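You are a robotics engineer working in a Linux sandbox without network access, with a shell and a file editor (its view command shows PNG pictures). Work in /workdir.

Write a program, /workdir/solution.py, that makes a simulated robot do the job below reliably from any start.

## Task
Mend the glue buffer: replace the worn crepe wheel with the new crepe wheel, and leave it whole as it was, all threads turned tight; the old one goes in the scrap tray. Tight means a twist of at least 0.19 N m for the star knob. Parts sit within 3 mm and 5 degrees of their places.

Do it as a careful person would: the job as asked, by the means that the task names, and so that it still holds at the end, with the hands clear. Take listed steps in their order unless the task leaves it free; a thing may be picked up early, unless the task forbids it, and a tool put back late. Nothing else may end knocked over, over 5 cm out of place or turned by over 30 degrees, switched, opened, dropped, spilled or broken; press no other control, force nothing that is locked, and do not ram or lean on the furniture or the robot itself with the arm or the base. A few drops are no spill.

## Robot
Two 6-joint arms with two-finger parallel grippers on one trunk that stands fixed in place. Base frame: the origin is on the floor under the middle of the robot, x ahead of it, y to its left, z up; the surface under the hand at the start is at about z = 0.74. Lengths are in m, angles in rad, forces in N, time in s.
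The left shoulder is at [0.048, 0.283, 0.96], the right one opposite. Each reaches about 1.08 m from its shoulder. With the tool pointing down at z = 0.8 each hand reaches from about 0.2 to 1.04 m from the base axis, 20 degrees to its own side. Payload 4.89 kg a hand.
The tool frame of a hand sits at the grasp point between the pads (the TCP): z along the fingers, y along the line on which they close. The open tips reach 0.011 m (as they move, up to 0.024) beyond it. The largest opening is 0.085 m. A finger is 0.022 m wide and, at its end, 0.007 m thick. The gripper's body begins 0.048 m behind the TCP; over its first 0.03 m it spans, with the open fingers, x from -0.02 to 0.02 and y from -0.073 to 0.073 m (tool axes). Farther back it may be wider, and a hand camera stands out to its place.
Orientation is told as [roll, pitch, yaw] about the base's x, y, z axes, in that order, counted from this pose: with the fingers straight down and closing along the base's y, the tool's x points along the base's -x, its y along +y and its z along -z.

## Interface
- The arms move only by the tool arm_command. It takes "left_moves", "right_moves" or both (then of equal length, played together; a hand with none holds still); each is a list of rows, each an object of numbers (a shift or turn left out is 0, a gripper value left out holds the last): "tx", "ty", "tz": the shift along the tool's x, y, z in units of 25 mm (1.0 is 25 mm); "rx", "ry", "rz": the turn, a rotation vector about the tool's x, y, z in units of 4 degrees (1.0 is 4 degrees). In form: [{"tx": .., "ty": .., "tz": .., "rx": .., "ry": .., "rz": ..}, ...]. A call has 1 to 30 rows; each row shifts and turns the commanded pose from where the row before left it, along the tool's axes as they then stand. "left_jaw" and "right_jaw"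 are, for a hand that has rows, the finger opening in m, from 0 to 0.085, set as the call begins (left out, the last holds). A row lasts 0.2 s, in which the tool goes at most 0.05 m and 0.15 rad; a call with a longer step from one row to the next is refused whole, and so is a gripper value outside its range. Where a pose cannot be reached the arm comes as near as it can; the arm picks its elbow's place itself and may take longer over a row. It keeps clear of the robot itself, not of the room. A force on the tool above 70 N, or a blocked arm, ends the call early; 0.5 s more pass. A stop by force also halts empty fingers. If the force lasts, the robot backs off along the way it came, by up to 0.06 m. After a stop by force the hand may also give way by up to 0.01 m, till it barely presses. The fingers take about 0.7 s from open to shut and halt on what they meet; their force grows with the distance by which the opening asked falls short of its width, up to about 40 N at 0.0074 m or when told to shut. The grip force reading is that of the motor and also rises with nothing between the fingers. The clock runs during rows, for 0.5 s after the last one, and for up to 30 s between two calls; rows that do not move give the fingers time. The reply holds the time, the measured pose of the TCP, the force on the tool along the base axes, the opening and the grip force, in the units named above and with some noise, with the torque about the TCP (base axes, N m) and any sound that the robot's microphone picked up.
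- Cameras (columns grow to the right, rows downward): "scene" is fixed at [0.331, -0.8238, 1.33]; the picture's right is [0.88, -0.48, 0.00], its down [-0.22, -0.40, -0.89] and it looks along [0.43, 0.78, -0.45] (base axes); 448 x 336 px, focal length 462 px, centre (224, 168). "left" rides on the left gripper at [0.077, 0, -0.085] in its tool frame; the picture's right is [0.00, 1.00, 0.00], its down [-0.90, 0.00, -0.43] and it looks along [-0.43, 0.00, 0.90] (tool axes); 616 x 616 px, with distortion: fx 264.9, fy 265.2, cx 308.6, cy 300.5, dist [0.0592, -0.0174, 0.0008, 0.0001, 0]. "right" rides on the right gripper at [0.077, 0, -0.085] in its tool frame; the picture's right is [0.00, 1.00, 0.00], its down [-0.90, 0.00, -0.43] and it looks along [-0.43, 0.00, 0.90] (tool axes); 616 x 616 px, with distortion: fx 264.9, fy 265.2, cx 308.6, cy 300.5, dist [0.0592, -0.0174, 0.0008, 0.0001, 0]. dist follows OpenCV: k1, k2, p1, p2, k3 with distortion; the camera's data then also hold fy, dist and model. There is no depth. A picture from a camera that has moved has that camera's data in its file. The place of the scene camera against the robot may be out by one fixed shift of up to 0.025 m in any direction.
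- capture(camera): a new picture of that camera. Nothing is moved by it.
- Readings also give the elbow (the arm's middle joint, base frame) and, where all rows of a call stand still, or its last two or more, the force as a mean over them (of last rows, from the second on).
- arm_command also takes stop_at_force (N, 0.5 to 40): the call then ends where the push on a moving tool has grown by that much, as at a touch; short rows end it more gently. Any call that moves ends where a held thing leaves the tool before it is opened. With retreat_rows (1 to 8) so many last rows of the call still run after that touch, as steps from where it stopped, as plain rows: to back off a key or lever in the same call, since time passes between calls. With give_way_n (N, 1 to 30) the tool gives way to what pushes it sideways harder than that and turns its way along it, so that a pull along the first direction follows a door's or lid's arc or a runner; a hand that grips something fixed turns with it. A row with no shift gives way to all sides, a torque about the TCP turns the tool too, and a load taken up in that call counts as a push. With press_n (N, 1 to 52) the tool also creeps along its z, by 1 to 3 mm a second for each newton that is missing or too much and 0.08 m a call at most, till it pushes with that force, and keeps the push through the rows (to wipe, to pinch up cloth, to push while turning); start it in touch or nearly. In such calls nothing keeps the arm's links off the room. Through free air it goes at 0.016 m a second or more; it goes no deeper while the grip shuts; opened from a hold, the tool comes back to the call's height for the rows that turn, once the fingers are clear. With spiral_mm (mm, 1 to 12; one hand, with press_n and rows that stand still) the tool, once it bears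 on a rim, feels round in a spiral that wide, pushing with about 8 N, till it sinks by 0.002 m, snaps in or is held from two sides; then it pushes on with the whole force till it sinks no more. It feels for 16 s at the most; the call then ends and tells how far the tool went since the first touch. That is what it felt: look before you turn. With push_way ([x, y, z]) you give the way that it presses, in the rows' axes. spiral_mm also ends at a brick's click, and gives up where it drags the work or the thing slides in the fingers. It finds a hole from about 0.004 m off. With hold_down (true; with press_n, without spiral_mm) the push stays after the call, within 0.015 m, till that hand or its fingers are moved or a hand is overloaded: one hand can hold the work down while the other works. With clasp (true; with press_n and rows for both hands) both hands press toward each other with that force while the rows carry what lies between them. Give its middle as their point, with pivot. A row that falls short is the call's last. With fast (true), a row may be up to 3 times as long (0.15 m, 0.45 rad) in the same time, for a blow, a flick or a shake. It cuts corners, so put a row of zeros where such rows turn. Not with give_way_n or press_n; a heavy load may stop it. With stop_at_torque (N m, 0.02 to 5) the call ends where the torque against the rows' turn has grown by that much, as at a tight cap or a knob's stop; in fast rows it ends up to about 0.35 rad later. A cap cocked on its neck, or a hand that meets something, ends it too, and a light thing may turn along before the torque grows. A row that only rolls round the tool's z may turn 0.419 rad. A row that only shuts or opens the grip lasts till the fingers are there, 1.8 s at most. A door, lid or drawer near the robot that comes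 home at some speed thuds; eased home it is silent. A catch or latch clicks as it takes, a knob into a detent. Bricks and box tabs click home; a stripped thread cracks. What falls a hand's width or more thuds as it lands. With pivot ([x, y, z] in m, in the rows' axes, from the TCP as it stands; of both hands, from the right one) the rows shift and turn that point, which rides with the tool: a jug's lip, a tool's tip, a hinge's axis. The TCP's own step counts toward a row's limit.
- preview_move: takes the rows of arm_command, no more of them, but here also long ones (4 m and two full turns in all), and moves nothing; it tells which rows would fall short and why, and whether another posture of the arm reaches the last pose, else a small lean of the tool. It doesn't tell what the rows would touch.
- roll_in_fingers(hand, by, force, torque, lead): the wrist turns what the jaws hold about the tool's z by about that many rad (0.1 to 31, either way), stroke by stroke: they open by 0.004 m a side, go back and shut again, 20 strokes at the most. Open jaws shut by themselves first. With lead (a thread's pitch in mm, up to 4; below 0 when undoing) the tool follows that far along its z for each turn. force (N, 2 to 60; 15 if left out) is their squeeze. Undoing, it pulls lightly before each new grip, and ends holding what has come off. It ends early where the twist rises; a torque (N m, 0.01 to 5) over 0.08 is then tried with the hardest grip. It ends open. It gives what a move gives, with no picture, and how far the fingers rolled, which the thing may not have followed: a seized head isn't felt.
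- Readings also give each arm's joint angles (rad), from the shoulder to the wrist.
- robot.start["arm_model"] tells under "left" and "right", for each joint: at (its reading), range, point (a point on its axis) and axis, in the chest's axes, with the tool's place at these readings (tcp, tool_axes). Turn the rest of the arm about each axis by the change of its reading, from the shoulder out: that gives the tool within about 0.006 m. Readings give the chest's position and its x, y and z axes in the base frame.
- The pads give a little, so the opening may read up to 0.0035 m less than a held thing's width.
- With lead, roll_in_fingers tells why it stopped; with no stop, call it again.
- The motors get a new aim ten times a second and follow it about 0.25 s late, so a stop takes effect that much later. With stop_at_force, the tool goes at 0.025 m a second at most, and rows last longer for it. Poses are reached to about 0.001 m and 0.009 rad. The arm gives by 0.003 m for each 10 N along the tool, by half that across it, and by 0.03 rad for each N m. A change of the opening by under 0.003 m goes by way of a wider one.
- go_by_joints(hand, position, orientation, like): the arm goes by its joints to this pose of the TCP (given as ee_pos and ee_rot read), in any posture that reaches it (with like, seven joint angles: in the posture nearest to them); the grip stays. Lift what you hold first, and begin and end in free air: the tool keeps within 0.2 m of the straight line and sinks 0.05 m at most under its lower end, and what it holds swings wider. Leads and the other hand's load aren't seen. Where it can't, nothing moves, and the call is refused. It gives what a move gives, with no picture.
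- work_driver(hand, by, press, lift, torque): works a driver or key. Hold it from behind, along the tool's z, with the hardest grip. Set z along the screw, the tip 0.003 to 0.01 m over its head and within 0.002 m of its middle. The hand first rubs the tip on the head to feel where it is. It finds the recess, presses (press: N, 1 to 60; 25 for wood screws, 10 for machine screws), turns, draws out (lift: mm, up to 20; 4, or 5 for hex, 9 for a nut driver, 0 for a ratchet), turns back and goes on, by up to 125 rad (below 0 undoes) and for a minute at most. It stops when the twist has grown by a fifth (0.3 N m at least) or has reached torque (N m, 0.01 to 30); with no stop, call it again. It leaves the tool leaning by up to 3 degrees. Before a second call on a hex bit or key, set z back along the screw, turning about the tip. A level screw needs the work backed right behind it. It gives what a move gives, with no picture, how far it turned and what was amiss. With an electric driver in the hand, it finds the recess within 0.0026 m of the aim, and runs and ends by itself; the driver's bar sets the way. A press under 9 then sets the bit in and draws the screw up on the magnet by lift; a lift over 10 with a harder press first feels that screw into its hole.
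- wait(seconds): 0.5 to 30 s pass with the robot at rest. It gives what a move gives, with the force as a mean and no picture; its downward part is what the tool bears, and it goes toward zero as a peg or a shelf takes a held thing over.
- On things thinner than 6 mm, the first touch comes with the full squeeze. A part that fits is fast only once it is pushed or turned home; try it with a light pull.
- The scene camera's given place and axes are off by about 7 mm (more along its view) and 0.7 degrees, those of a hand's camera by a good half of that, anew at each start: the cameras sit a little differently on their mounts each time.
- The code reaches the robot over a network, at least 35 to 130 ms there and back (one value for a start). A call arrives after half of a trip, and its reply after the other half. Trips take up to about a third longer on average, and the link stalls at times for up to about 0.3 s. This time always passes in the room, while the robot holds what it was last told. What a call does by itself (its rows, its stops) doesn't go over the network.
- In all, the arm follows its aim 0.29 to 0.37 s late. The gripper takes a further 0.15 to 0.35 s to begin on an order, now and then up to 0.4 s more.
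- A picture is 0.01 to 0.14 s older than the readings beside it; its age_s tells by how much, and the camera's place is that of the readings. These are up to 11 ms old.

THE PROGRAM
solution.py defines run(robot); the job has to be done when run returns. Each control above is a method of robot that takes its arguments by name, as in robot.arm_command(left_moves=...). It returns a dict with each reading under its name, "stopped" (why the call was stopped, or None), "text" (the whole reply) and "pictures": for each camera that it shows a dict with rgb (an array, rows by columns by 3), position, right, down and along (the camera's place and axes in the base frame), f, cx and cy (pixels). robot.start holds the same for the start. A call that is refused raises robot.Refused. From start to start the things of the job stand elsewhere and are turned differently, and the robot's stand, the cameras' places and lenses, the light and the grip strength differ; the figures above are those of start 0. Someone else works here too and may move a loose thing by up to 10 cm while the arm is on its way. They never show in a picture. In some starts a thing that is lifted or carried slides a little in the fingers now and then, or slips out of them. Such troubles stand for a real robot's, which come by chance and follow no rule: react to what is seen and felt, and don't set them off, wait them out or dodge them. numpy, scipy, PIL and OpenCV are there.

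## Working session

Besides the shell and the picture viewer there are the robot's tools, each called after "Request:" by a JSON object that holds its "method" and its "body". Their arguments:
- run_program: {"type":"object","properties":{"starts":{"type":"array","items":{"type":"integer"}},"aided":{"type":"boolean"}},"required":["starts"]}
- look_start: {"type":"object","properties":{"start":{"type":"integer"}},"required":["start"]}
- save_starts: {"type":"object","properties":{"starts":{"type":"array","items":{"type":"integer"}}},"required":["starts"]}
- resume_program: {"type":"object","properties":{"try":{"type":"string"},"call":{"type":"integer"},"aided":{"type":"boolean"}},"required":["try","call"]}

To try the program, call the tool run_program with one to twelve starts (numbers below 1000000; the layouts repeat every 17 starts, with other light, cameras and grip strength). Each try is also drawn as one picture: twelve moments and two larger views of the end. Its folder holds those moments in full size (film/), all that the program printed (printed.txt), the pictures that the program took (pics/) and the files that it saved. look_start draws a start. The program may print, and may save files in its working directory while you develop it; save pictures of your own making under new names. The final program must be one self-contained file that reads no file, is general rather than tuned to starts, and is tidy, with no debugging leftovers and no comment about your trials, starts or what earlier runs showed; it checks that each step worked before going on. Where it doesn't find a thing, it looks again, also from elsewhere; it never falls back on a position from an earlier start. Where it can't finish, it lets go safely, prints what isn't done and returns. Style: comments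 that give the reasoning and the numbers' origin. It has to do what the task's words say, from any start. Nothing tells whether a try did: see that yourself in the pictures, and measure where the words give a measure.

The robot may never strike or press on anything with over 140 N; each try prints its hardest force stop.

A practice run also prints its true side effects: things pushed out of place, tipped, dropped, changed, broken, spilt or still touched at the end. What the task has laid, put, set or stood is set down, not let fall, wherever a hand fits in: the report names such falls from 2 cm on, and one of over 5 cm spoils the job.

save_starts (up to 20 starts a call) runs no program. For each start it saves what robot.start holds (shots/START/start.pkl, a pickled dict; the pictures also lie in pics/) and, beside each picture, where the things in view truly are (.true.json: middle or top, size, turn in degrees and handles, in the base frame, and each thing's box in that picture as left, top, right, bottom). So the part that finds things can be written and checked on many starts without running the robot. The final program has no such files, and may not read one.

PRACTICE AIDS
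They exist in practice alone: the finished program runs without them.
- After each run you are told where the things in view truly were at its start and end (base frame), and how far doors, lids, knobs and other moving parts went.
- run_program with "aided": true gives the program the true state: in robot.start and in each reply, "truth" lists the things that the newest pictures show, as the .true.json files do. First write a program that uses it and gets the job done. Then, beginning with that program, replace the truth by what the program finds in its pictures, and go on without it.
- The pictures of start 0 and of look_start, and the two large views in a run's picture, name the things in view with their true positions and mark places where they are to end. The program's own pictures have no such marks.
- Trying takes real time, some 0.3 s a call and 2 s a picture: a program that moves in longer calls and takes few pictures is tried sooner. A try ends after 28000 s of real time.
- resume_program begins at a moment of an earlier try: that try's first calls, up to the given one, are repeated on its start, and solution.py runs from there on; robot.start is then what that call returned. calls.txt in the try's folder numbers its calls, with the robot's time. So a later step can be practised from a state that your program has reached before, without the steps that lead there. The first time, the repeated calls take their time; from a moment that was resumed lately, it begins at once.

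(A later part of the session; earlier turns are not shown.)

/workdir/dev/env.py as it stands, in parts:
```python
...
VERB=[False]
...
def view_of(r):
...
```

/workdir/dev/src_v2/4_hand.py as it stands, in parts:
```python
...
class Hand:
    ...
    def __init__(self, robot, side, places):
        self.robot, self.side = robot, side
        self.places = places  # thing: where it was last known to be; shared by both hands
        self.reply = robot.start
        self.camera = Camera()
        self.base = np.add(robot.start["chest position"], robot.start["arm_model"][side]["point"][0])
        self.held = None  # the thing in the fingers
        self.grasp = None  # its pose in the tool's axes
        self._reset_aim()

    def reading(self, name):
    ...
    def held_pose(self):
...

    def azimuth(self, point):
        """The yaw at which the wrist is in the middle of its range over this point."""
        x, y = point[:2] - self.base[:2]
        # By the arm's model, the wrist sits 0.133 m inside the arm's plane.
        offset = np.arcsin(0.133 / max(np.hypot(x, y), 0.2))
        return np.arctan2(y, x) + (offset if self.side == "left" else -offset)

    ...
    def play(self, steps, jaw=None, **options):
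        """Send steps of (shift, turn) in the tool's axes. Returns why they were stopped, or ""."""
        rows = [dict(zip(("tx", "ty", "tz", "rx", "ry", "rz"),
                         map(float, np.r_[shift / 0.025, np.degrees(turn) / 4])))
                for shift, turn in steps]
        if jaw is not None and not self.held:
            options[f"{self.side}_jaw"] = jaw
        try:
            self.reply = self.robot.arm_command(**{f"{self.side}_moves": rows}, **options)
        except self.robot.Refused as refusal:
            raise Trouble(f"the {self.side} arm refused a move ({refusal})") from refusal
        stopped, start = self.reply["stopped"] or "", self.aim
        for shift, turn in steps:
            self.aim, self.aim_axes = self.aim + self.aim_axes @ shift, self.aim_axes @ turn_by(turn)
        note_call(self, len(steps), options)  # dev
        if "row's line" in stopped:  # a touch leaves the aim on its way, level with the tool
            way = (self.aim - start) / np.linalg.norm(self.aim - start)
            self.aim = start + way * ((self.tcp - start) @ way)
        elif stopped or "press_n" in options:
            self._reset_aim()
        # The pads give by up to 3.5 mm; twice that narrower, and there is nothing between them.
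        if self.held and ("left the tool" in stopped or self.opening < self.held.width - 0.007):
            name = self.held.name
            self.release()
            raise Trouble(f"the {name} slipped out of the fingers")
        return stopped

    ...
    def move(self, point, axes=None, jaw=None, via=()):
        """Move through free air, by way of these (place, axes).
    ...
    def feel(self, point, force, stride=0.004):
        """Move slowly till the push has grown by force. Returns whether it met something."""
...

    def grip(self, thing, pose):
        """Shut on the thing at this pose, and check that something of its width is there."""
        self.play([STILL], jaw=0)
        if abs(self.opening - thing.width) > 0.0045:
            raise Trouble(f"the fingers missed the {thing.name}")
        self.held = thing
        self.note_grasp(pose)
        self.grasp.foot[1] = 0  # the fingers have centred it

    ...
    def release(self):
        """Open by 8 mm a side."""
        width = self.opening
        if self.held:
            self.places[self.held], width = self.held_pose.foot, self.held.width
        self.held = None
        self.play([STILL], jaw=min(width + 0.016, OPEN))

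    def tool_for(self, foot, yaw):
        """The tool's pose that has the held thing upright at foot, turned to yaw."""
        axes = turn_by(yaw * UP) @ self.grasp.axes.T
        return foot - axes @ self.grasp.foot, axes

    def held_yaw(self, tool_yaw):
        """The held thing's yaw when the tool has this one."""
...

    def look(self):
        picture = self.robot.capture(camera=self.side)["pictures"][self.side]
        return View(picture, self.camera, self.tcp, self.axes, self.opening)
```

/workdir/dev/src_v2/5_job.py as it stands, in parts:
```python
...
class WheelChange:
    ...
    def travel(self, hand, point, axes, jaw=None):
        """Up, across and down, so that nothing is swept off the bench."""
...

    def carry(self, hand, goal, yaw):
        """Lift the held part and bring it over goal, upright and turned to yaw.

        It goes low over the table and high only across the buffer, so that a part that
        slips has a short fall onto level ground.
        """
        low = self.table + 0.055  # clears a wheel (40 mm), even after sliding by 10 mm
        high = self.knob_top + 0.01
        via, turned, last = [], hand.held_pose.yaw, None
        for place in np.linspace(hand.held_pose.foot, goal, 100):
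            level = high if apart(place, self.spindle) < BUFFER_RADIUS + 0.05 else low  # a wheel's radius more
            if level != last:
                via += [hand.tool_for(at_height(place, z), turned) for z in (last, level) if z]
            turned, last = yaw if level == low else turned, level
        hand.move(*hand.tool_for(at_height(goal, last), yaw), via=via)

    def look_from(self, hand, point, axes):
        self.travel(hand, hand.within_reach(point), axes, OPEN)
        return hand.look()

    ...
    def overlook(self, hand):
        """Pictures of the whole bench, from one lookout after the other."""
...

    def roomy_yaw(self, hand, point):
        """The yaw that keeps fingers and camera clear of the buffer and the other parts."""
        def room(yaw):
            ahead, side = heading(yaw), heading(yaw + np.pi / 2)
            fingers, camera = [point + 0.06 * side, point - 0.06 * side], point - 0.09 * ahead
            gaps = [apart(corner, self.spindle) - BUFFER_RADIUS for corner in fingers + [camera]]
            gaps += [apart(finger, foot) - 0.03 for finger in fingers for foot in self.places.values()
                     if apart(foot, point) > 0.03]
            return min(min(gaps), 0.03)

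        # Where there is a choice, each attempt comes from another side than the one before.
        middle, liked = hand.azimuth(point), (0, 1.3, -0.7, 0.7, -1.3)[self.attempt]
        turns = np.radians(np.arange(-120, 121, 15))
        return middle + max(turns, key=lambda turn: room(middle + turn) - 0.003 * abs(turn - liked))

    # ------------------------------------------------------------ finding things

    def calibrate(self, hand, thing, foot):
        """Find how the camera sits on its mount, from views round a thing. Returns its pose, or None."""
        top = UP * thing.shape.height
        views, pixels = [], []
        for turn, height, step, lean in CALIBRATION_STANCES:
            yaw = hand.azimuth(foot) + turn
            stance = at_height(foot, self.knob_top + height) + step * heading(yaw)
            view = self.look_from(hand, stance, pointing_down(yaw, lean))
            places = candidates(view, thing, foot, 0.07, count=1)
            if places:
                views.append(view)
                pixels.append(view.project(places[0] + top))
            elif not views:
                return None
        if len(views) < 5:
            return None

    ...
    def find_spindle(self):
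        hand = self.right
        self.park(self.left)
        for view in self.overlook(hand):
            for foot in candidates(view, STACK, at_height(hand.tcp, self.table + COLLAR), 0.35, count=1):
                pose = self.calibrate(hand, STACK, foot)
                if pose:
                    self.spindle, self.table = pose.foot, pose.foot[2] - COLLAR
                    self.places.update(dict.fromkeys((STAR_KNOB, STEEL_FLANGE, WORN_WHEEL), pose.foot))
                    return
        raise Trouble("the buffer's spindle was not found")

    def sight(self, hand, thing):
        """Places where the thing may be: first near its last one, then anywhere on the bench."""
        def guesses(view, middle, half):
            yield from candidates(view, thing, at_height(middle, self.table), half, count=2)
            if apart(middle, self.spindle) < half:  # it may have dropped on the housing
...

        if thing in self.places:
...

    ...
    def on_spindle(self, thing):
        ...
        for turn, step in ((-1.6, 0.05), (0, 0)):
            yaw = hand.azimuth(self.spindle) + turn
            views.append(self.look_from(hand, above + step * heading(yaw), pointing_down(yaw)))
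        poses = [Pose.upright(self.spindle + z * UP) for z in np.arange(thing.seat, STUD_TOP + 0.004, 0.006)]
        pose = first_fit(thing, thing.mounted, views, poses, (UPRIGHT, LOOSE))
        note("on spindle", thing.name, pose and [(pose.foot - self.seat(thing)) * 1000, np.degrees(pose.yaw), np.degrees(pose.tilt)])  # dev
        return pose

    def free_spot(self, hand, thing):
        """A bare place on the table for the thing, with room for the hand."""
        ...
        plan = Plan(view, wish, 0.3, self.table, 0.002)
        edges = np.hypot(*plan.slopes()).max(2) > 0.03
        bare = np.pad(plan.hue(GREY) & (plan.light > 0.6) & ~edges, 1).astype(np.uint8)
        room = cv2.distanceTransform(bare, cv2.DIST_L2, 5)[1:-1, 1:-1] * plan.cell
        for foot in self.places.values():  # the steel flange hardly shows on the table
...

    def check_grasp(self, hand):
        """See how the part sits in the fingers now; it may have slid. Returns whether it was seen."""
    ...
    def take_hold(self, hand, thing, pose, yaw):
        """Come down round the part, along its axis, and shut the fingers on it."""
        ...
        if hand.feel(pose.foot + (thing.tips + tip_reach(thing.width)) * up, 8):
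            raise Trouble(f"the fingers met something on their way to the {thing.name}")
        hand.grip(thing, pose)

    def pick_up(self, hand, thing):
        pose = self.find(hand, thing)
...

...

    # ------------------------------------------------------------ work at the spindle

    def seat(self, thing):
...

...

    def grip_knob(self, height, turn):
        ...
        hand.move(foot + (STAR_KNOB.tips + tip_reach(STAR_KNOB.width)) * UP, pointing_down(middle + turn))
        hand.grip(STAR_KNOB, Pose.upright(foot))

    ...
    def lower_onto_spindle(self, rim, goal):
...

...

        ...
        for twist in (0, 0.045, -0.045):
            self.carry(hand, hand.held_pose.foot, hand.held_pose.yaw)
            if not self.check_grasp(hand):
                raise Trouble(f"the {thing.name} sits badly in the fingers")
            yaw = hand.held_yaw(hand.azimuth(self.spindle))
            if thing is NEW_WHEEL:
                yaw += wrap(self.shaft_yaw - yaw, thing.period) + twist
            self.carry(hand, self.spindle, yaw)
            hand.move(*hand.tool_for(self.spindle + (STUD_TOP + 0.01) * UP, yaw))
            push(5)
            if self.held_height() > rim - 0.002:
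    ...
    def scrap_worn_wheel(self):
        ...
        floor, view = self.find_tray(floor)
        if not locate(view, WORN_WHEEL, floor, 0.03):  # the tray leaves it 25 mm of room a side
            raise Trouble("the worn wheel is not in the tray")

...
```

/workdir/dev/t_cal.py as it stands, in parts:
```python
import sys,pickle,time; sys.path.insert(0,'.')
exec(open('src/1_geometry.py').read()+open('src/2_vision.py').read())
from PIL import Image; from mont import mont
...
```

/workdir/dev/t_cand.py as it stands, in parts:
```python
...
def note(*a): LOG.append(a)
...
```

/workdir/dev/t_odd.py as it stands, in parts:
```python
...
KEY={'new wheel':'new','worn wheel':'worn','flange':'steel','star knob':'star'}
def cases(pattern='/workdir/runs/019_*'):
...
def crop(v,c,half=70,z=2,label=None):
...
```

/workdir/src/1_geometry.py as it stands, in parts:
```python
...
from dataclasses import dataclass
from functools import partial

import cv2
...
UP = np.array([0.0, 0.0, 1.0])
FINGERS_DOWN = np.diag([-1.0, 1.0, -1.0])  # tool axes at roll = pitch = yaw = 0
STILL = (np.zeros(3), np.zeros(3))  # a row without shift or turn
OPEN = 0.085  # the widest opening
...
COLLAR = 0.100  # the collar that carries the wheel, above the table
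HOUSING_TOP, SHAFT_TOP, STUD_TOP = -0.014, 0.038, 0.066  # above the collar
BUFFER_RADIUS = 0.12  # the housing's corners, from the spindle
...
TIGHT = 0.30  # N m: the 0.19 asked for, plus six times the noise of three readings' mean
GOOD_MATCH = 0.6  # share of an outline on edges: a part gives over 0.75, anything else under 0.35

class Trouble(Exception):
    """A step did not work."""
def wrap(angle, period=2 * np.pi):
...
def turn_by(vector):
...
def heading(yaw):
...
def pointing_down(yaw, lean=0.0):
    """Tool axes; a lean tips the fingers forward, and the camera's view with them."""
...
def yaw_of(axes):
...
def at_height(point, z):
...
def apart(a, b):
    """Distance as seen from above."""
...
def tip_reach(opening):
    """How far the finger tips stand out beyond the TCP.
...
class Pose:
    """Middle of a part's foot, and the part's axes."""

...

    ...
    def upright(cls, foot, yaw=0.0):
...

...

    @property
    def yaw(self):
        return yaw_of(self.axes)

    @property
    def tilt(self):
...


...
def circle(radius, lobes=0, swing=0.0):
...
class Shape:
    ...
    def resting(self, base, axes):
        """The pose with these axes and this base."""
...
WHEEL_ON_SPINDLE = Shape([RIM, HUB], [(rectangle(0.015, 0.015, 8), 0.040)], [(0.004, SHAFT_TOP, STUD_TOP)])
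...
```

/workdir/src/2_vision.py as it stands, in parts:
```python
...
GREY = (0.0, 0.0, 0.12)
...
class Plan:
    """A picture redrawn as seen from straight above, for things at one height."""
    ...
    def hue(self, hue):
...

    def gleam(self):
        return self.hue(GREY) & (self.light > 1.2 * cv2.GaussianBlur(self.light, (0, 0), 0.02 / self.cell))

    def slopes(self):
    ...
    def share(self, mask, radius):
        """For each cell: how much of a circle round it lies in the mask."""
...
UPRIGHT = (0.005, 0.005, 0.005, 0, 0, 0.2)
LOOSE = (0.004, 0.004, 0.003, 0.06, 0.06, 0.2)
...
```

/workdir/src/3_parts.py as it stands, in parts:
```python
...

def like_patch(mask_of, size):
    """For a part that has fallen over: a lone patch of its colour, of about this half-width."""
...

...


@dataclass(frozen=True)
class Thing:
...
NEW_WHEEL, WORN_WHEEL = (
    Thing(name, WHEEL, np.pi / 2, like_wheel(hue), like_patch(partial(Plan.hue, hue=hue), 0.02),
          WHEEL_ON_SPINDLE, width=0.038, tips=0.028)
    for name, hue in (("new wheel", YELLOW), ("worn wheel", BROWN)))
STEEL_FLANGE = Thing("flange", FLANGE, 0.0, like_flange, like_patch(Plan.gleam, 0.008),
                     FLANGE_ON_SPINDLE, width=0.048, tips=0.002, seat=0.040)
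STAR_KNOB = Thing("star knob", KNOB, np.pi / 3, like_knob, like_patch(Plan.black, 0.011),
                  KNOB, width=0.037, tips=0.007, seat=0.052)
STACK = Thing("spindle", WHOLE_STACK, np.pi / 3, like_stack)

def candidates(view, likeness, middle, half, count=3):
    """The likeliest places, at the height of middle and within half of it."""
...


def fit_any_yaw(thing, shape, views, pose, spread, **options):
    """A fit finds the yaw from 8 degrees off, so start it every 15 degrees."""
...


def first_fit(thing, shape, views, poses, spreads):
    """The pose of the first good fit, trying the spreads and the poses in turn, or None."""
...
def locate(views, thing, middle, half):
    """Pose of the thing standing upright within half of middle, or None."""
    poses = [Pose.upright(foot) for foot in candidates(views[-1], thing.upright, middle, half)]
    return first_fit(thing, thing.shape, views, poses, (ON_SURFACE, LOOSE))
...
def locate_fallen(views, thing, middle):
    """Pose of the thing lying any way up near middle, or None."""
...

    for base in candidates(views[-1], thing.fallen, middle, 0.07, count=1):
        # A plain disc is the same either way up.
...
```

View /workdir/a.png

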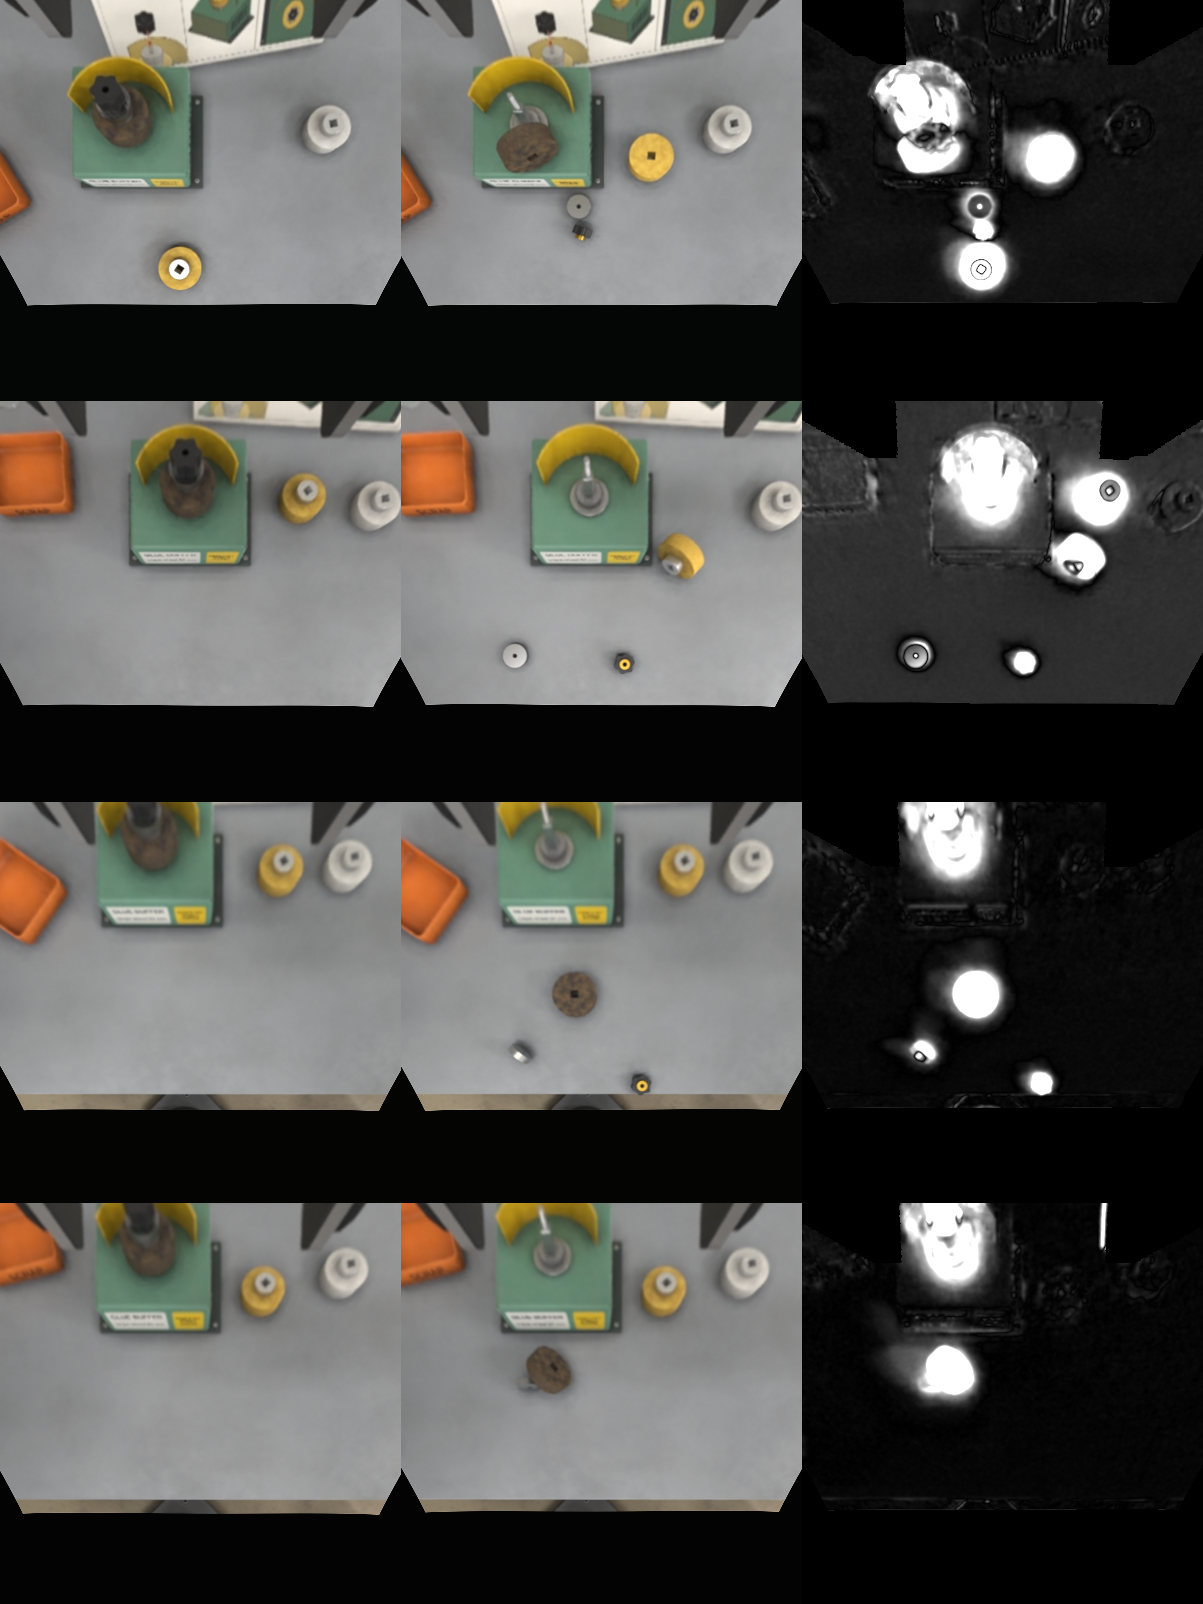

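```bash
cd /workdir && export OMP_NUM_THREADS=1 && python - <<'EOF'
import re
p='src/2_vision.py'; s=open(p).read()
s=s.replace('''    def gleam(self):
        return self.hue(GREY) & (self.light > 1.2 * cv2.GaussianBlur(self.light, (0, 0), 0.02 / self.cell))
''','''    def plain(self):
        """Where the surface is bare: neither dark, nor changing by over 1.5 % a millimetre."""
        return self.seen & (self.light > 0.5) & (np.hypot(*self.slopes()).max(2) < 15 * self.cell)
''')
open(p,'w').write(s)
p='src/3_parts.py'; s=open(p).read()
a=s.index('def like_patch'); b=s.index('@dataclass(frozen=True)')
s=s[:a]+'''def like_patch(hue):
    """A wheel that has fallen over is a lone patch of its hue, some 60 mm across."""
    def likeness(plan):
        top = plan(0.034)
        crepe = top.hue(hue).astype(np.float32)
        return cv2.GaussianBlur(crepe, (0, 0), 0.02 / top.cell) * np.maximum(1 - 2 * top.share(crepe, 0.06), 0)

    return likeness


def like_island(plan):
    """A small part that has fallen over is a blot some 35 mm across on a bare surface."""
    top = plan(0.015)
    plain = top.plain()
    blot = cv2.GaussianBlur((top.seen & ~plain).astype(np.float32), (0, 0), 0.01 / top.cell)
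    return blot * top.share(plain, 0.036) ** 2


'''+s[b:]
s=s.replace("like_patch(partial(Plan.hue, hue=hue), 0.02),\n          WHEEL_ON_SPINDLE,","like_patch(hue),\n          WHEEL_ON_SPINDLE,")
s=s.replace("like_patch(Plan.gleam, 0.008)","like_island").replace("like_patch(Plan.black, 0.011)","like_island")
open(p,'w').write(s)
p='src/1_geometry.py'; s=open(p).read()
s=s.replace("from functools import partial\n","")
open(p,'w').write(s)
EOF
python dev/t_cand.py 2>&1 | grep -v 'flange      \(0\|180\)'
```

```text
019_start23 new wheel   180 [1mm 0.88] [40mm 0.27] [41mm 0.25] [40mm 0.22]
019_start23 worn wheel  90 [2mm 0.86 in] [39mm 0.29 in] [41mm 0.28 in] [42mm 0.22 in]
019_start23 star knob   90 [9mm 0.80] [226mm 0.60 in] [268mm 0.60] [209mm 0.59]
019_start23 new wheel   180 [3mm 0.88] [39mm 0.29] [43mm 0.28] [39mm 0.21]
019_start23 worn wheel  90 [16mm 0.70 in] [24mm 0.41 in] [54mm 0.34 in] [38mm 0.24]
019_start23 star knob   90 [10mm 0.68] [364mm 0.67] [208mm 0.66] [163mm 0.55]
019_start24 new wheel   171 [3mm 0.90] [39mm 0.25] [43mm 0.23] [37mm 0.23]
019_start24 new wheel   171 [2mm 0.93] [41mm 0.29] [39mm 0.28] [39mm 0.24]
019_start25 new wheel   155 [6mm 0.89] [40mm 0.26] [38mm 0.25] [41mm 0.24]
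019_start25 new wheel   155 [5mm 0.93] [36mm 0.36] [45mm 0.32] [40mm 0.21]
019_start27 star knob   90 [3mm 0.54] [295mm 0.51] [186mm 0.49] [132mm 0.46]
019_start27 star knob   90 [130mm 0.57] [724mm 0.45] [512mm 0.44] [471mm 0.40]
019_start28 worn wheel  180 [508mm 0.24 far] [482mm 0.15] [515mm 0.15] [315mm 0.12]
019_start28 star knob   180 [9mm 0.95] [279mm 0.66 far] [417mm 0.55] [249mm 0.52]
019_start28 worn wheel  180 [3mm 0.85] [37mm 0.27] [44mm 0.25] [39mm 0.23]
019_start28 star knob   180 [9mm 0.95] [98mm 0.64] [416mm 0.53] [329mm 0.52]
019_start29 new wheel   90 [25mm 0.67] [102mm 0.31] [41mm 0.29] [44mm 0.28]
019_start29 star knob   180 [7mm 0.95] [277mm 0.54] [194mm 0.51] [332mm 0.49]
019_start29 new wheel   90 [26mm 0.63] [31mm 0.34] [57mm 0.28] [66mm 0.15]
019_start29 star knob   180 [5mm 0.96] [212mm 0.48] [402mm 0.45] [184mm 0.42]
019_start30 worn wheel  90 [5mm 0.53] [446mm 0.26 far] [41mm 0.24] [40mm 0.23]
019_start30 star knob   180 [3mm 0.97] [112mm 0.67] [353mm 0.63] [186mm 0.62]
019_start30 worn wheel  90 [8mm 0.67] [553mm 0.60] [228mm 0.58] [247mm 0.57]
019_start30 star knob   180 [5mm 0.96] [204mm 0.51] [134mm 0.51] [352mm 0.50]
019_start31 new wheel   180 [4mm 0.88] [37mm 0.29] [45mm 0.28] [39mm 0.24]
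019_start31 star knob   44 [7mm 0.86] [252mm 0.60] [116mm 0.59] [182mm 0.59]
019_start31 new wheel   180 [4mm 0.91] [37mm 0.30] [45mm 0.29] [40mm 0.22]
019_start31 star knob   44 [11mm 0.82] [254mm 0.58] [200mm 0.53] [249mm 0.51]
019_start32 new wheel   180 [1mm 0.90] [167mm 0.31] [41mm 0.27] [40mm 0.26]
019_start32 star knob   90 [393mm 0.68] [227mm 0.63] [121mm 0.63] [186mm 0.60]
019_start32 new wheel   180 [2mm 0.90] [43mm 0.29] [38mm 0.29] [40mm 0.23]
019_start32 star knob   90 [220mm 0.61] [193mm 0.54] [247mm 0.52] [19mm 0.52]
016_start19 flange      90 [5mm 0.58] [218mm 0.51] [48mm 0.47] [260mm 0.46]
016_start19 flange      90 [258mm 0.48] [6mm 0.48] [226mm 0.47] [49mm 0.46]
017_start10 worn wheel  180 [6mm 0.87] [314mm 0.42] [238mm 0.42] [218mm 0.40]
017_start10 flange      90 [11mm 0.96] [245mm 0.84] [466mm 0.63] [274mm 0.57]
017_start10 star knob   180 [245mm 0.96] [7mm 0.84] [486mm 0.63] [430mm 0.57]
017_start10 worn wheel  180 [5mm 0.86] [241mm 0.48] [405mm 0.44] [313mm 0.44]
017_start10 flange      90 [12mm 0.95] [245mm 0.83] [463mm 0.63] [273mm 0.53]
017_start10 star knob   180 [245mm 0.95] [12mm 0.83] [484mm 0.63] [429mm 0.53]
017_start11 worn wheel  114 [1mm 0.88] [40mm 0.27] [40mm 0.25] [39mm 0.21]
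017_start11 flange      90 [129mm 0.96] [7mm 0.64] [109mm 0.56] [409mm 0.54]
017_start11 star knob   180 [11mm 0.96] [117mm 0.64] [120mm 0.56] [320mm 0.54]
017_start11 worn wheel  114 [2mm 0.88] [39mm 0.27] [43mm 0.25] [39mm 0.21]
017_start11 flange      90 [182mm 0.98] [6mm 0.62] [111mm 0.55] [402mm 0.55]
017_start11 star knob   180 [6mm 0.98] [182mm 0.62] [191mm 0.55] [316mm 0.55]
/017_start8 worn wheel  127 [2mm 0.87] [324mm 0.33] [461mm 0.33] [315mm 0.32]
/017_start8 flange      90 [309mm 0.63] [132mm 0.59] [326mm 0.56] [487mm 0.48]
/017_start8 star knob   90 [617mm 0.63] [362mm 0.59] [657mm 0.56] [821mm 0.48]
/017_start8 worn wheel  127 [3mm 0.87] [330mm 0.41] [265mm 0.38] [314mm 0.38]
/017_start8 flange      90 [307mm 0.63] [124mm 0.60] [303mm 0.53] [18mm 0.47]
/017_start8 star knob   90 [615mm 0.63] [363mm 0.60] [638mm 0.53] [330mm 0.47]
```

```bash
cd /workdir && python - <<'EOF'
def edit(p, pairs):
    s=open(p).read()
    for a,b in pairs:
        assert s.count(a)==1,(p,a,s.count(a))
        s=s.replace(a,b)
    open(p,'w').write(s)
def between(p,a,b,new):
    s=open(p).read(); i=s.index(a); j=s.index(b,i)
    open(p,'w').write(s[:i]+new+s[j:])

edit('src/1_geometry.py',[('''GOOD_MATCH = 0.6''','''FALLEN = 0.5  # the tilt beyond which a part is not gripped from above as it stands
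MOST_LEAN = 0.96  # with more, the gripper's body would come down to the table before the part
GOOD_MATCH = 0.6''')])

# ---- parts: candidates carry their rating
between('src/3_parts.py','def candidates(','def fit_any_yaw','''def rated_places(view, likeness, middle, half, count):
    """The likeliest places with their ratings, at the height of middle and within half of it."""
    cell = 0.001 if half < 0.2 else 0.002
    score = likeness(lambda height: Plan(view, middle, half, middle[2] + height, cell))
    for _ in range(count):
        row, column = np.unravel_index(score.argmax(), score.shape)
        note("      candidate", middle + [row * cell - half, column * cell - half, 0], score.max())  # dev
        yield middle + [row * cell - half, column * cell - half, 0], score[row, column]
        cv2.circle(score, (int(column), int(row)), int(0.04 / cell), 0, -1)


def candidates(view, likeness, middle, half, count=1):
    return [place for place, rating in rated_places(view, likeness, middle, half, count) if rating > 0.1]


''')
edit('src/3_parts.py',[("candidates(views[-1], thing.upright, middle, half)]","candidates(views[-1], thing.upright, middle, half, 3)]"),
 ("candidates(views[-1], thing.fallen, middle, 0.07, count=1)","candidates(views[-1], thing.fallen, middle, 0.07)")])

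# ---- hand
edit('src/4_hand.py',[
('''        self.grasp = None  # its pose in the tool's axes
''','''        self.grasp = None  # its pose in the tool's axes
        self.span = None  # its width between the pads
'''),
('''    def azimuth(self, point):''','''    @property
    def held_base(self):
        return self.held.shape.base(self.held_pose)

    def azimuth(self, point):'''),
("self.opening < self.held.width - 0.007","self.opening < self.span - 0.007"),
('''    def grip(self, thing, pose):
        """Shut on the thing at this pose, and check that something of its width is there."""
        self.play([STILL], jaw=0)
        if abs(self.opening - thing.width) > 0.0045:
            raise Trouble(f"the fingers missed the {thing.name}")
        self.held = thing
''','''    def grip(self, thing, pose, width):
        """Shut on the thing at this pose, and check that something of this width is there."""
        self.play([STILL], jaw=0)
        if abs(self.opening - width) > 0.0045:
            raise Trouble(f"the fingers missed the {thing.name}")
        self.held, self.span = thing, width
'''),
("self.places[self.held], width = self.held_pose.foot, self.held.width","self.places[self.held], width = self.held_base, self.span"),
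])
between('src/4_hand.py','    def tool_for(','    def look(','''    def righted(self, yaw):
        """Tool axes at this yaw, leaning so as to hold the thing upright, or as nearly as can be."""
        lying = Pose(self.tcp, pointing_down(yaw) @ self.grasp.axes)
        hinge = np.cross(lying.axes[:, 2], UP)
        return turn_by(hinge / (np.linalg.norm(hinge) + 1e-9) * min(lying.tilt, MOST_LEAN)) @ pointing_down(yaw)

    def tool_for(self, base, axes):
        """The tool's pose with these axes that has the held thing just resting on base."""
        return self.held.shape.resting(base, axes @ self.grasp.axes).foot - axes @ self.grasp.foot, axes

''')

# ---- job
between('src/5_job.py','    def carry(','    def look_from(','''    def carry(self, hand, goal, axes):
        """Lift the held part and bring it over goal, turning the tool to these axes.

        It goes low over the table and high only across the buffer, so that a part that
        slips has a short fall onto level ground.
        """
        low = self.table + 0.055  # clears a wheel (40 mm), even after sliding by 10 mm
        high = self.knob_top + 0.01
        via, turned, last = [], hand.aim_axes, None
        for place in np.linspace(hand.held_base, goal, 100):
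            level = high if apart(place, self.spindle) < BUFFER_RADIUS + 0.05 else low  # a wheel's radius more
            if level != last:
                via += [hand.tool_for(at_height(place, z), turned) for z in (last, level) if z]
            turned, last = axes if level == low else turned, level
        hand.move(*hand.tool_for(at_height(goal, last), axes), via=via)

''')
between('src/5_job.py','    def roomy_yaw(','    # ------------------------------------------------------------ finding things','''    def two_views(self, hand, point):
        """Pictures of a place from nearly straight above and from aside, which tell heights."""
        above, views = at_height(point, self.knob_top + 0.04), []
        for turn, step in ((-1.6, 0.05), (0, 0)):
            yaw = hand.azimuth(point) + turn
            views.append(self.look_from(hand, above + step * heading(yaw), pointing_down(yaw)))
        return views

    def room(self, point, axes):
        """How far the hand would keep from the buffer and the other parts; 30 mm are plenty."""
        wrist_and_camera = point + np.array([(0, 0.08, -0.15), (0, -0.08, -0.15), (0.09, 0, -0.085)]) @ axes.T
        fingers = point + 0.06 * axes[:, 1], point - 0.06 * axes[:, 1]
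        gaps = [apart(corner, self.spindle) - BUFFER_RADIUS for corner in wrist_and_camera]
        gaps += [apart(finger, foot) - 0.03 for finger in fingers for foot in self.places.values()
                 if apart(foot, point) > 0.03]
        return min(*gaps, 0.03)

    def roomy_yaw(self, hand, point, axes_at=pointing_down):
        """The yaw with the most room. Given a choice, each attempt comes from another side."""
        middle, liked = hand.azimuth(point), (0, 1.3, -0.7, 0.7, -1.3)[self.attempt]
        return middle + max(np.radians(np.arange(-120, 121, 15)),
                            key=lambda turn: self.room(point, axes_at(middle + turn)) - 0.003 * abs(turn - liked))

''')
between('src/5_job.py','    def sight(','    def free_spot(','''    def surfaces(self, point):
        """The heights at which a loose part may lie at this point, and be reached."""
        if not 0.3 < point[0] < self.spindle[0] + 0.14:  # between the trunk and the standing leaflet
            return []
        gap = apart(point, self.spindle)  # the housing's walls are 0.09 m from the spindle
        return [self.table] * int(gap > 0.09) + [self.spindle[2] + HOUSING_TOP] * int(gap < BUFFER_RADIUS)

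    def sight(self, hand, thing):
        """Places where the thing may be: first its last one, then anywhere on the bench."""
        if thing in self.places:
            yield from [at_height(self.places[thing], z) for z in self.surfaces(self.places[thing])]
        known = [foot for other, foot in self.places.items() if other is not thing]
        for view in self.overlook(hand):
            areas = (at_height(hand.tcp, self.table), 0.35, 4), (self.spindle + HOUSING_TOP * UP, 0.11, 2)
            rated = [entry for likeness in (thing.upright, thing.fallen) for area in areas
                     for entry in rated_places(view, likeness, *area)]
            for place, rating in sorted(rated, key=lambda entry: -entry[1]):
                new = all(np.linalg.norm(place - foot) > 0.03 for foot in known)
                if new and rating > 0.45 and place[2] in self.surfaces(place):  # a part rates 0.5 or more
                    known.append(place)
                    yield place

    def find(self, hand, thing):
        """Pose of a loose part. If it is upright, the hand stays just above it."""
        for base in self.sight(hand, thing):
            views = self.two_views(hand, base)
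            pose = locate(views, thing, base, 0.13) or locate_fallen(views, thing, base)
            # Look again after every approach: someone may move the part meanwhile.
            for _ in range(4):
                if pose is None:
                    break
                base = self.places[thing] = thing.shape.base(pose)
                if pose.tilt > FALLEN:
                    return pose
                hover = pose.foot + (thing.shape.height + 0.04) * UP
                views = [self.look_from(hand, hover, pointing_down(self.roomy_yaw(hand, base)))]
                pose = locate(views, thing, pose.foot, 0.05) or locate(views, thing, pose.foot, 0.13)
                if pose and apart(pose.foot, base) < 0.015:
                    return pose
        raise Trouble(f"the {thing.name} was not found")

    def on_spindle(self, thing):
        """Pose of the part if it is anywhere along the spindle, else None."""
        poses = [Pose.upright(self.spindle + z * UP) for z in np.arange(thing.seat, STUD_TOP + 0.004, 0.006)]
        pose = first_fit(thing, thing.mounted, self.two_views(self.right, self.spindle), poses, (UPRIGHT, LOOSE))
        note("on spindle", thing.name, pose and [(pose.foot - self.seat(thing)) * 1000, np.degrees(pose.yaw), np.degrees(pose.tilt)])  # dev
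        return pose

''')
between('src/5_job.py','    def pick_up(','    # ------------------------------------------------------------ work at the spindle','''    def take_fallen(self, hand, thing, pose):
        """Grip a part that has fallen over across its widest drum, the camera on its top's side."""
        profile, bottom, top = thing.shape.drums[0]
        width, axis = 2 * np.hypot(*profile.T).mean(), pose.axes[:, 2]
        middle = pose.foot + axis * (bottom + top) / 2
        # Held at up to 150 degrees to the fingers, the part can be set down on its edge.
        least_lean = pose.tilt - np.radians(150)
        if least_lean > 0.25:  # face down, it can be taken from any side
            yaw, lean = self.roomy_yaw(hand, middle, lambda yaw: pointing_down(yaw, 0.5)), 0.5
        else:
            azimuth = hand.azimuth(middle)
            yaw = azimuth + np.clip(wrap(np.arctan2(-axis[1], -axis[0]) - azimuth), -2.9, 2.9)  # the wrist's range
            lean = max(np.maximum([0, 0.4, -0.4], least_lean), key=lambda lean: self.room(middle, pointing_down(yaw, lean)))
        axes = pointing_down(yaw, lean)
        # The tips go 8 mm past the middle, if that leaves their corners 2 mm above the ground.
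        tips = middle + 0.008 * axes[:, 2]
        tips[2] = max(tips[2], thing.shape.base(pose)[2] + 0.002 + 0.011 * abs(np.sin(lean)))
        tcp = tips - tip_reach(width) * axes[:, 2]
        # A wheel's rim all but fills the opening: fingers that come in over its curve centre it.
        outside = tcp + 0.03 * (np.cos(pose.tilt) * heading(yaw) + np.sin(pose.tilt) * UP)
        self.travel(hand, outside + 0.05 * UP, axes, min(width + 0.02, OPEN))
        if hand.feel(outside, 8) or hand.feel(tcp, 8):
            raise Trouble(f"the fingers met something on their way to the {thing.name}")
        hand.grip(thing, pose, width)

    def pick_up(self, hand, thing):
        """Grip a loose part upright. One that has fallen over is first stood up, in up to three turns."""
        for _ in range(4):
            pose = self.find(hand, thing)
            if pose.tilt <= FALLEN:
                return self.take_hold(hand, thing, pose, yaw_of(hand.aim_axes @ FINGERS_DOWN))
            spot = self.free_spot(hand, thing)
            self.take_fallen(hand, thing, pose)
            self.set_down(hand, spot)
        raise Trouble(f"the {thing.name} does not stay upright")

    def set_down(self, hand, base):
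        """Stand the held part on a surface, letting go only once it touches."""
        yaw = self.roomy_yaw(hand, base, hand.righted)
        self.carry(hand, base, pointing_down(yaw))
        self.check_grasp(hand)
        # At 45 mm the part is still above whatever may have been put there.
        hand.move(*hand.tool_for(base + 0.045 * UP, hand.righted(yaw)))
        touched = hand.feel(hand.aim - 0.055 * UP, 4, stride=0.003)
        note("set down", hand.held.name, touched, (hand.held_base - base) * 1000, np.degrees(hand.held_pose.tilt))  # dev
        if not touched or hand.held_base[2] > base[2] + 0.009:  # the thinnest part has 12 mm
            raise Trouble(f"the {hand.held.name} met no level ground")
        hand.release()
        hand.move(hand.aim - 0.04 * hand.aim_axes[:, 2])

''')
edit('src/5_job.py',[
("places = candidates(view, thing, foot, 0.07, count=1)","places = candidates(view, thing.upright, foot, 0.07)"),
("candidates(view, STACK, at_height(hand.tcp, self.table + COLLAR), 0.35, count=1)","candidates(view, like_stack, at_height(hand.tcp, self.table + COLLAR), 0.35)"),
('''        edges = np.hypot(*plan.slopes()).max(2) > 0.03
        bare = np.pad(plan.hue(GREY) & (plan.light > 0.6) & ~edges, 1).astype(np.uint8)
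''','''        bare = np.pad(plan.plain() & plan.hue(GREY), 1).astype(np.uint8)
'''),
('''            raise Trouble(f"the fingers met something on their way to the {thing.name}")
        hand.grip(thing, pose)
''','''            raise Trouble(f"the fingers met something on their way to the {thing.name}")
        hand.grip(thing, pose, thing.width)
'''),
("hand.grip(STAR_KNOB, Pose.upright(foot))","hand.grip(STAR_KNOB, Pose.upright(foot), STAR_KNOB.width)"),
("self.carry(hand, hand.held_pose.foot, hand.held_pose.yaw)","self.carry(hand, hand.held_base, hand.aim_axes)"),
('''            yaw = hand.held_yaw(hand.azimuth(self.spindle))
            if thing is NEW_WHEEL:
                yaw += wrap(self.shaft_yaw - yaw, thing.period) + twist
            self.carry(hand, self.spindle, yaw)
            hand.move(*hand.tool_for(self.spindle + (STUD_TOP + 0.01) * UP, yaw))
''','''            yaw = hand.azimuth(self.spindle)
            if thing is NEW_WHEEL:
                yaw += wrap(self.shaft_yaw - yaw_of(pointing_down(yaw) @ hand.grasp.axes), thing.period) + twist
            self.carry(hand, self.spindle, hand.righted(yaw))
            hand.move(*hand.tool_for(self.spindle + (STUD_TOP + 0.01) * UP, hand.righted(yaw)))
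'''),
("if not locate(view, WORN_WHEEL, floor, 0.03)","if not locate([view], WORN_WHEEL, floor, 0.03)"),
])
EOF
./build.sh dev && cat > dev/t_loc.py <<'EOF'
exec(open('/workdir/dev/t_odd.py').read().split("if __name__")[0])
for c in cases():
    th,t=c['thing'],c['truth']; V=[view_of(r) for r in (c['recs'][1],c['recs'][0])]
    cen=np.array(t['centre']); base=at_height(cen,.826 if cen[2]>.82 else .74)
    if cen[2]>.88: continue
    t0=time.time(); rp=list(rated_places(V[-1],th.upright,base,.13,3)); p=locate(V,th,base,.13); t1=time.time()
    q=None if p else locate_fallen(V,th,base)
    f=lambda p: None if p is None else (np.round((p.foot+p.axes[:,2]*th.shape.height/2-cen)*1000,1),round(np.degrees(p.tilt)))
    print(c['run'][-2:],f"{th.name:11s} tilt {t['tilt']:3d} z{c['recs'][0]['tcp'][2]:.2f}",[(round(apart(a,cen)*1000),round(float(s),2)) for a,s in rp],'upright',f(p),'fallen',f(q),f'{t1-t0:.1f}s {time.time()-t1:.1f}s')
EOF
OMP_NUM_THREADS=1 python dev/t_loc.py
```

```text
1330 solution.py
23 new wheel   tilt 180 z0.86 [(60, 0.09), (59, 0.09), (60, 0.06)] upright None fallen (array([ 0.3, -0.4,  0.4]), 180) 1.3s 7.3s
23 worn wheel  tilt  90 z0.97 [(34, 0.12), (52, 0.04), (91, 0.03)] upright None fallen (array([ 0.1, -0.2,  0.8]), 90) 2.0s 8.0s
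23 flange      tilt   0 z0.95 [(1, 0.65), (98, 0.41), (48, 0.35)] upright (array([-0.1, -0.7,  0. ]), 0) fallen None 2.2s 0.0s
23 star knob   tilt  90 z0.84 [(5, 0.31), (96, 0.2), (69, 0.09)] upright None fallen (array([ 0.8,  0.1, -1.4]), 90) 2.3s 7.2s
24 new wheel   tilt 171 z0.95 [(61, 0.09), (59, 0.06), (60, 0.05)] upright None fallen (array([-0.1, -0.6,  0.7]), 171) 1.3s 8.2s
24 worn wheel  tilt   0 z0.96 [(8, 0.8), (76, 0.01), (119, 0.01)] upright (array([ 0.4, -0.1, -0.2]), 0) fallen None 2.3s 0.0s
24 flange      tilt 180 z0.83 [(1, 1.0), (120, 0.2), (133, 0.11)] upright (array([ 0.3, -0.6,  0. ]), 0) fallen None 2.4s 0.0s
24 star knob   tilt   0 z0.95 [(1, 0.67), (84, 0.11), (41, 0.03)] upright (array([ 0.2, -0.5,  0. ]), 0) fallen None 1.6s 0.0s
25 new wheel   tilt 155 z0.86 [(59, 0.1), (64, 0.08), (60, 0.06)] upright None fallen (array([-0.2,  0.2,  0.3]), 155) 1.2s 8.3s
25 worn wheel  tilt   0 z0.96 [(5, 0.25), (73, 0.01), (104, 0.01)] upright None fallen (array([  0. ,   0.2, -13.9]), 180) 2.7s 7.5s
26 worn wheel  tilt   0 z0.95 [(3, 0.97), (59, 0.1), (60, 0.09)] upright (array([ 0.5,  0.4, -0.5]), 1) fallen None 2.1s 0.0s
26 flange      tilt   0 z0.95 [(32, 0.68), (124, 0.38), (97, 0.32)] upright None fallen None 2.5s 3.1s
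27 new wheel   tilt   4 z0.95 [(1, 1.0), (56, 0.11), (58, 0.07)] upright (array([-0.6, -1.4, -2. ]), 0) fallen None 1.7s 0.0s
27 flange      tilt   0 z0.95 [(1, 1.0), (104, 0.46), (68, 0.36)] upright (array([ 0.5, -0.8,  0. ]), 0) fallen None 2.1s 0.0s
27 star knob   tilt  90 z0.95 [(33, 0.58), (104, 0.21), (9, 0.15)] upright None fallen (array([-0.3, -0.2,  1.6]), 91) 2.7s 7.8s
28 new wheel   tilt   0 z0.95 [(2, 1.0), (61, 0.09), (60, 0.07)] upright (array([-0.9,  0.2,  1. ]), 0) fallen None 2.0s 0.0s
28 worn wheel  tilt 180 z0.86 [(118, 0.06), (106, 0.05), (118, 0.05)] upright None fallen (array([-0.1, -0.3, -0.1]), 180) 1.4s 9.1s
28 flange      tilt 180 z0.94 [(0, 1.0), (96, 0.39), (94, 0.37)] upright (array([-0. , -0.5,  0. ]), 0) fallen None 2.7s 0.0s
28 star knob   tilt 180 z0.83 [(12, 0.2), (56, 0.04), (107, 0.01)] upright None fallen (array([ 0.1, -0.3, -1.5]), 180) 1.9s 7.7s
29 new wheel   tilt  90 z0.88 [(18, 0.2), (69, 0.08), (66, 0.06)] upright None fallen (array([10.3, -9.5,  0.6]), 90) 2.4s 7.6s
29 flange      tilt 180 z0.83 [(1, 1.0), (47, 0.1), (49, 0.08)] upright (array([ 0.3, -0.5,  0. ]), 0) fallen None 2.0s 0.0s
29 star knob   tilt 180 z0.83 [(11, 0.2), (184, 0.0), (184, 0.0)] upright None fallen (array([ 0.3,  0.3, -0.1]), 180) 1.4s 5.7s
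30 new wheel   tilt   0 z0.95 [(2, 1.0), (64, 0.09), (61, 0.07)] upright (array([-0.2, -0.5,  1. ]), 0) fallen None 1.2s 0.0s
30 worn wheel  tilt  90 z0.88 [(23, 0.13), (49, 0.06), (60, 0.05)] upright None fallen (array([-0.2, -0.2, -0.2]), 90) 1.6s 7.2s
30 flange      tilt 180 z0.95 [(1, 1.0), (68, 0.35), (61, 0.3)] upright (array([-0.4,  0.2,  0. ]), 0) fallen None 2.0s 0.0s
30 star knob   tilt 180 z0.83 [(10, 0.2), (65, 0.03), (110, 0.0)] upright None fallen (array([-0.1, -0.1,  0.3]), 179) 1.3s 5.4s
31 new wheel   tilt 180 z0.86 [(59, 0.09), (60, 0.07), (60, 0.06)] upright None fallen (array([-0.2, -0. ,  0. ]), 180) 1.0s 6.3s
31 flange      tilt   0 z0.95 [(66, 0.58), (72, 0.41), (2, 0.33)] upright (array([-0.2,  0. ,  0. ]), 0) fallen None 1.8s 0.0s
31 star knob   tilt  44 z0.83 [(9, 0.88), (62, 0.13), (79, 0.08)] upright None fallen (array([-0.3, -0.3,  0.1]), 45) 1.7s 5.4s
32 new wheel   tilt 180 z0.86 [(59, 0.08), (60, 0.06), (59, 0.06)] upright None fallen (array([-0.1, -0.4,  0.3]), 179) 1.1s 5.9s
32 star knob   tilt  90 z0.95 [(104, 0.17), (11, 0.12), (112, 0.04)] upright None fallen (array([ 1.4, -0.3, -1.2]), 93) 1.7s 5.4s
```

```bash
cd /workdir && cat > dev/t_loc2.py <<'EOF'
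exec(open('/workdir/dev/t_odd.py').read().split("if __name__")[0])
ims=[]
for c in cases():
    th,t=c['thing'],c['truth']
    if (c['run'][-2:],th.name) not in (('25','worn wheel'),('26','flange'),('29','new wheel'),('31','flange')): continue
    V=[view_of(r) for r in (c['recs'][1],c['recs'][0])]
    cen=np.array(t['centre']); base=at_height(cen,.826 if cen[2]>.82 else .74)
    print(c['run'],th.name,[[x['centre'] for x in r['truth'] if x['name'].startswith(KEY[th.name])] for r in c['recs']],c['spindle'])
    VERB[0]=True; locate(V,th,base,.13); VERB[0]=False
    ims+= [crop(v,cen,80,label=c['run'][-2:]) for v in V]
Image.fromarray(np.vstack([np.hstack(ims[i:i+4]) for i in range(0,len(ims),4)])).save('a.png')
EOF
OMP_NUM_THREADS=1 python dev/t_loc2.py
```

```text
/workdir/runs/019_start25 worn wheel [[[0.8, 0.0, 0.86]], [[0.8, 0.0, 0.86]], [[0.8, 0.0, 0.86]]] [ 0.8  -0.    0.84]
      candidate [ 0.8  -0.    0.83] 0.25316235
      candidate [0.8  0.07 0.83] 0.013303138
      candidate [ 0.9  -0.01  0.83] 0.012177924
    fit worn wheel [ 0.8  -0.    0.83] 0.0 81.1289188641656 0.19290653
    fit worn wheel [ 0.8  -0.    0.84] 5.553442406873372 56.0752594107779 0.2766545
/workdir/runs/019_start26 flange [[[0.609, -0.17, 0.746]], [[0.609, -0.17, 0.746]], [[0.609, -0.17, 0.746]]] [ 0.75 -0.15  0.84]
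      candidate [ 0.63 -0.15  0.74] 0.6848998
      candidate [ 0.68 -0.07  0.74] 0.38419956
      candidate [ 0.69 -0.12  0.74] 0.32114282
    fit flange [ 0.63 -0.15  0.74] 0.0 0.08774195875588649 0.16819143
    fit flange [ 0.68 -0.07  0.74] 8.537736462515939e-07 -0.022033904771693 0.32126838
    fit flange [ 0.69 -0.12  0.74] 0.0 0.1312839532525727 0.31159478
    fit flange [ 0.63 -0.15  0.73] 5.84034237321226 0.35016733941938455 0.11814038
    fit flange [ 0.69 -0.07  0.74] 1.6159345557709508 0.096113449106446 0.29216197
    fit flange [ 0.69 -0.12  0.74] 2.2735193975270533 0.2126193746735015 0.3241772
/workdir/runs/019_start29 new wheel [[[0.713, -0.263, 0.782]], [[0.713, -0.263, 0.782]], [[0.713, -0.263, 0.782]]] [ 0.8  -0.1   0.84]
      candidate [ 0.7  -0.25  0.74] 0.19609572
      candidate [ 0.77 -0.23  0.74] 0.07762035
      candidate [ 0.77 -0.29  0.74] 0.06287454
    fit new wheel [ 0.7  -0.25  0.74] 8.537736462515939e-07 89.5626412259272 0.1946259
    fit new wheel [ 0.7  -0.25  0.74] 2.0951258765903082 20.906395860152553 0.18601972
/workdir/runs/019_start31 flange [[[0.639, -0.206, 0.746]], [[0.639, -0.206, 0.746]], [[0.639, -0.206, 0.746]]] [ 0.75 -0.15  0.84]
      candidate [ 0.57 -0.19  0.74] 0.5781534
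      candidate [ 0.67 -0.14  0.74] 0.40812504
      candidate [ 0.64 -0.21  0.74] 0.3331738
    fit flange [ 0.57 -0.19  0.74] 8.537736462515939e-07 0.009466719598143434 0.21376099
    fit flange [ 0.67 -0.14  0.74] 0.0 0.005420734363406533 0.1653488
    fit flange [ 0.64 -0.21  0.74] 0.0 0.0002818404412255224 1.0
```

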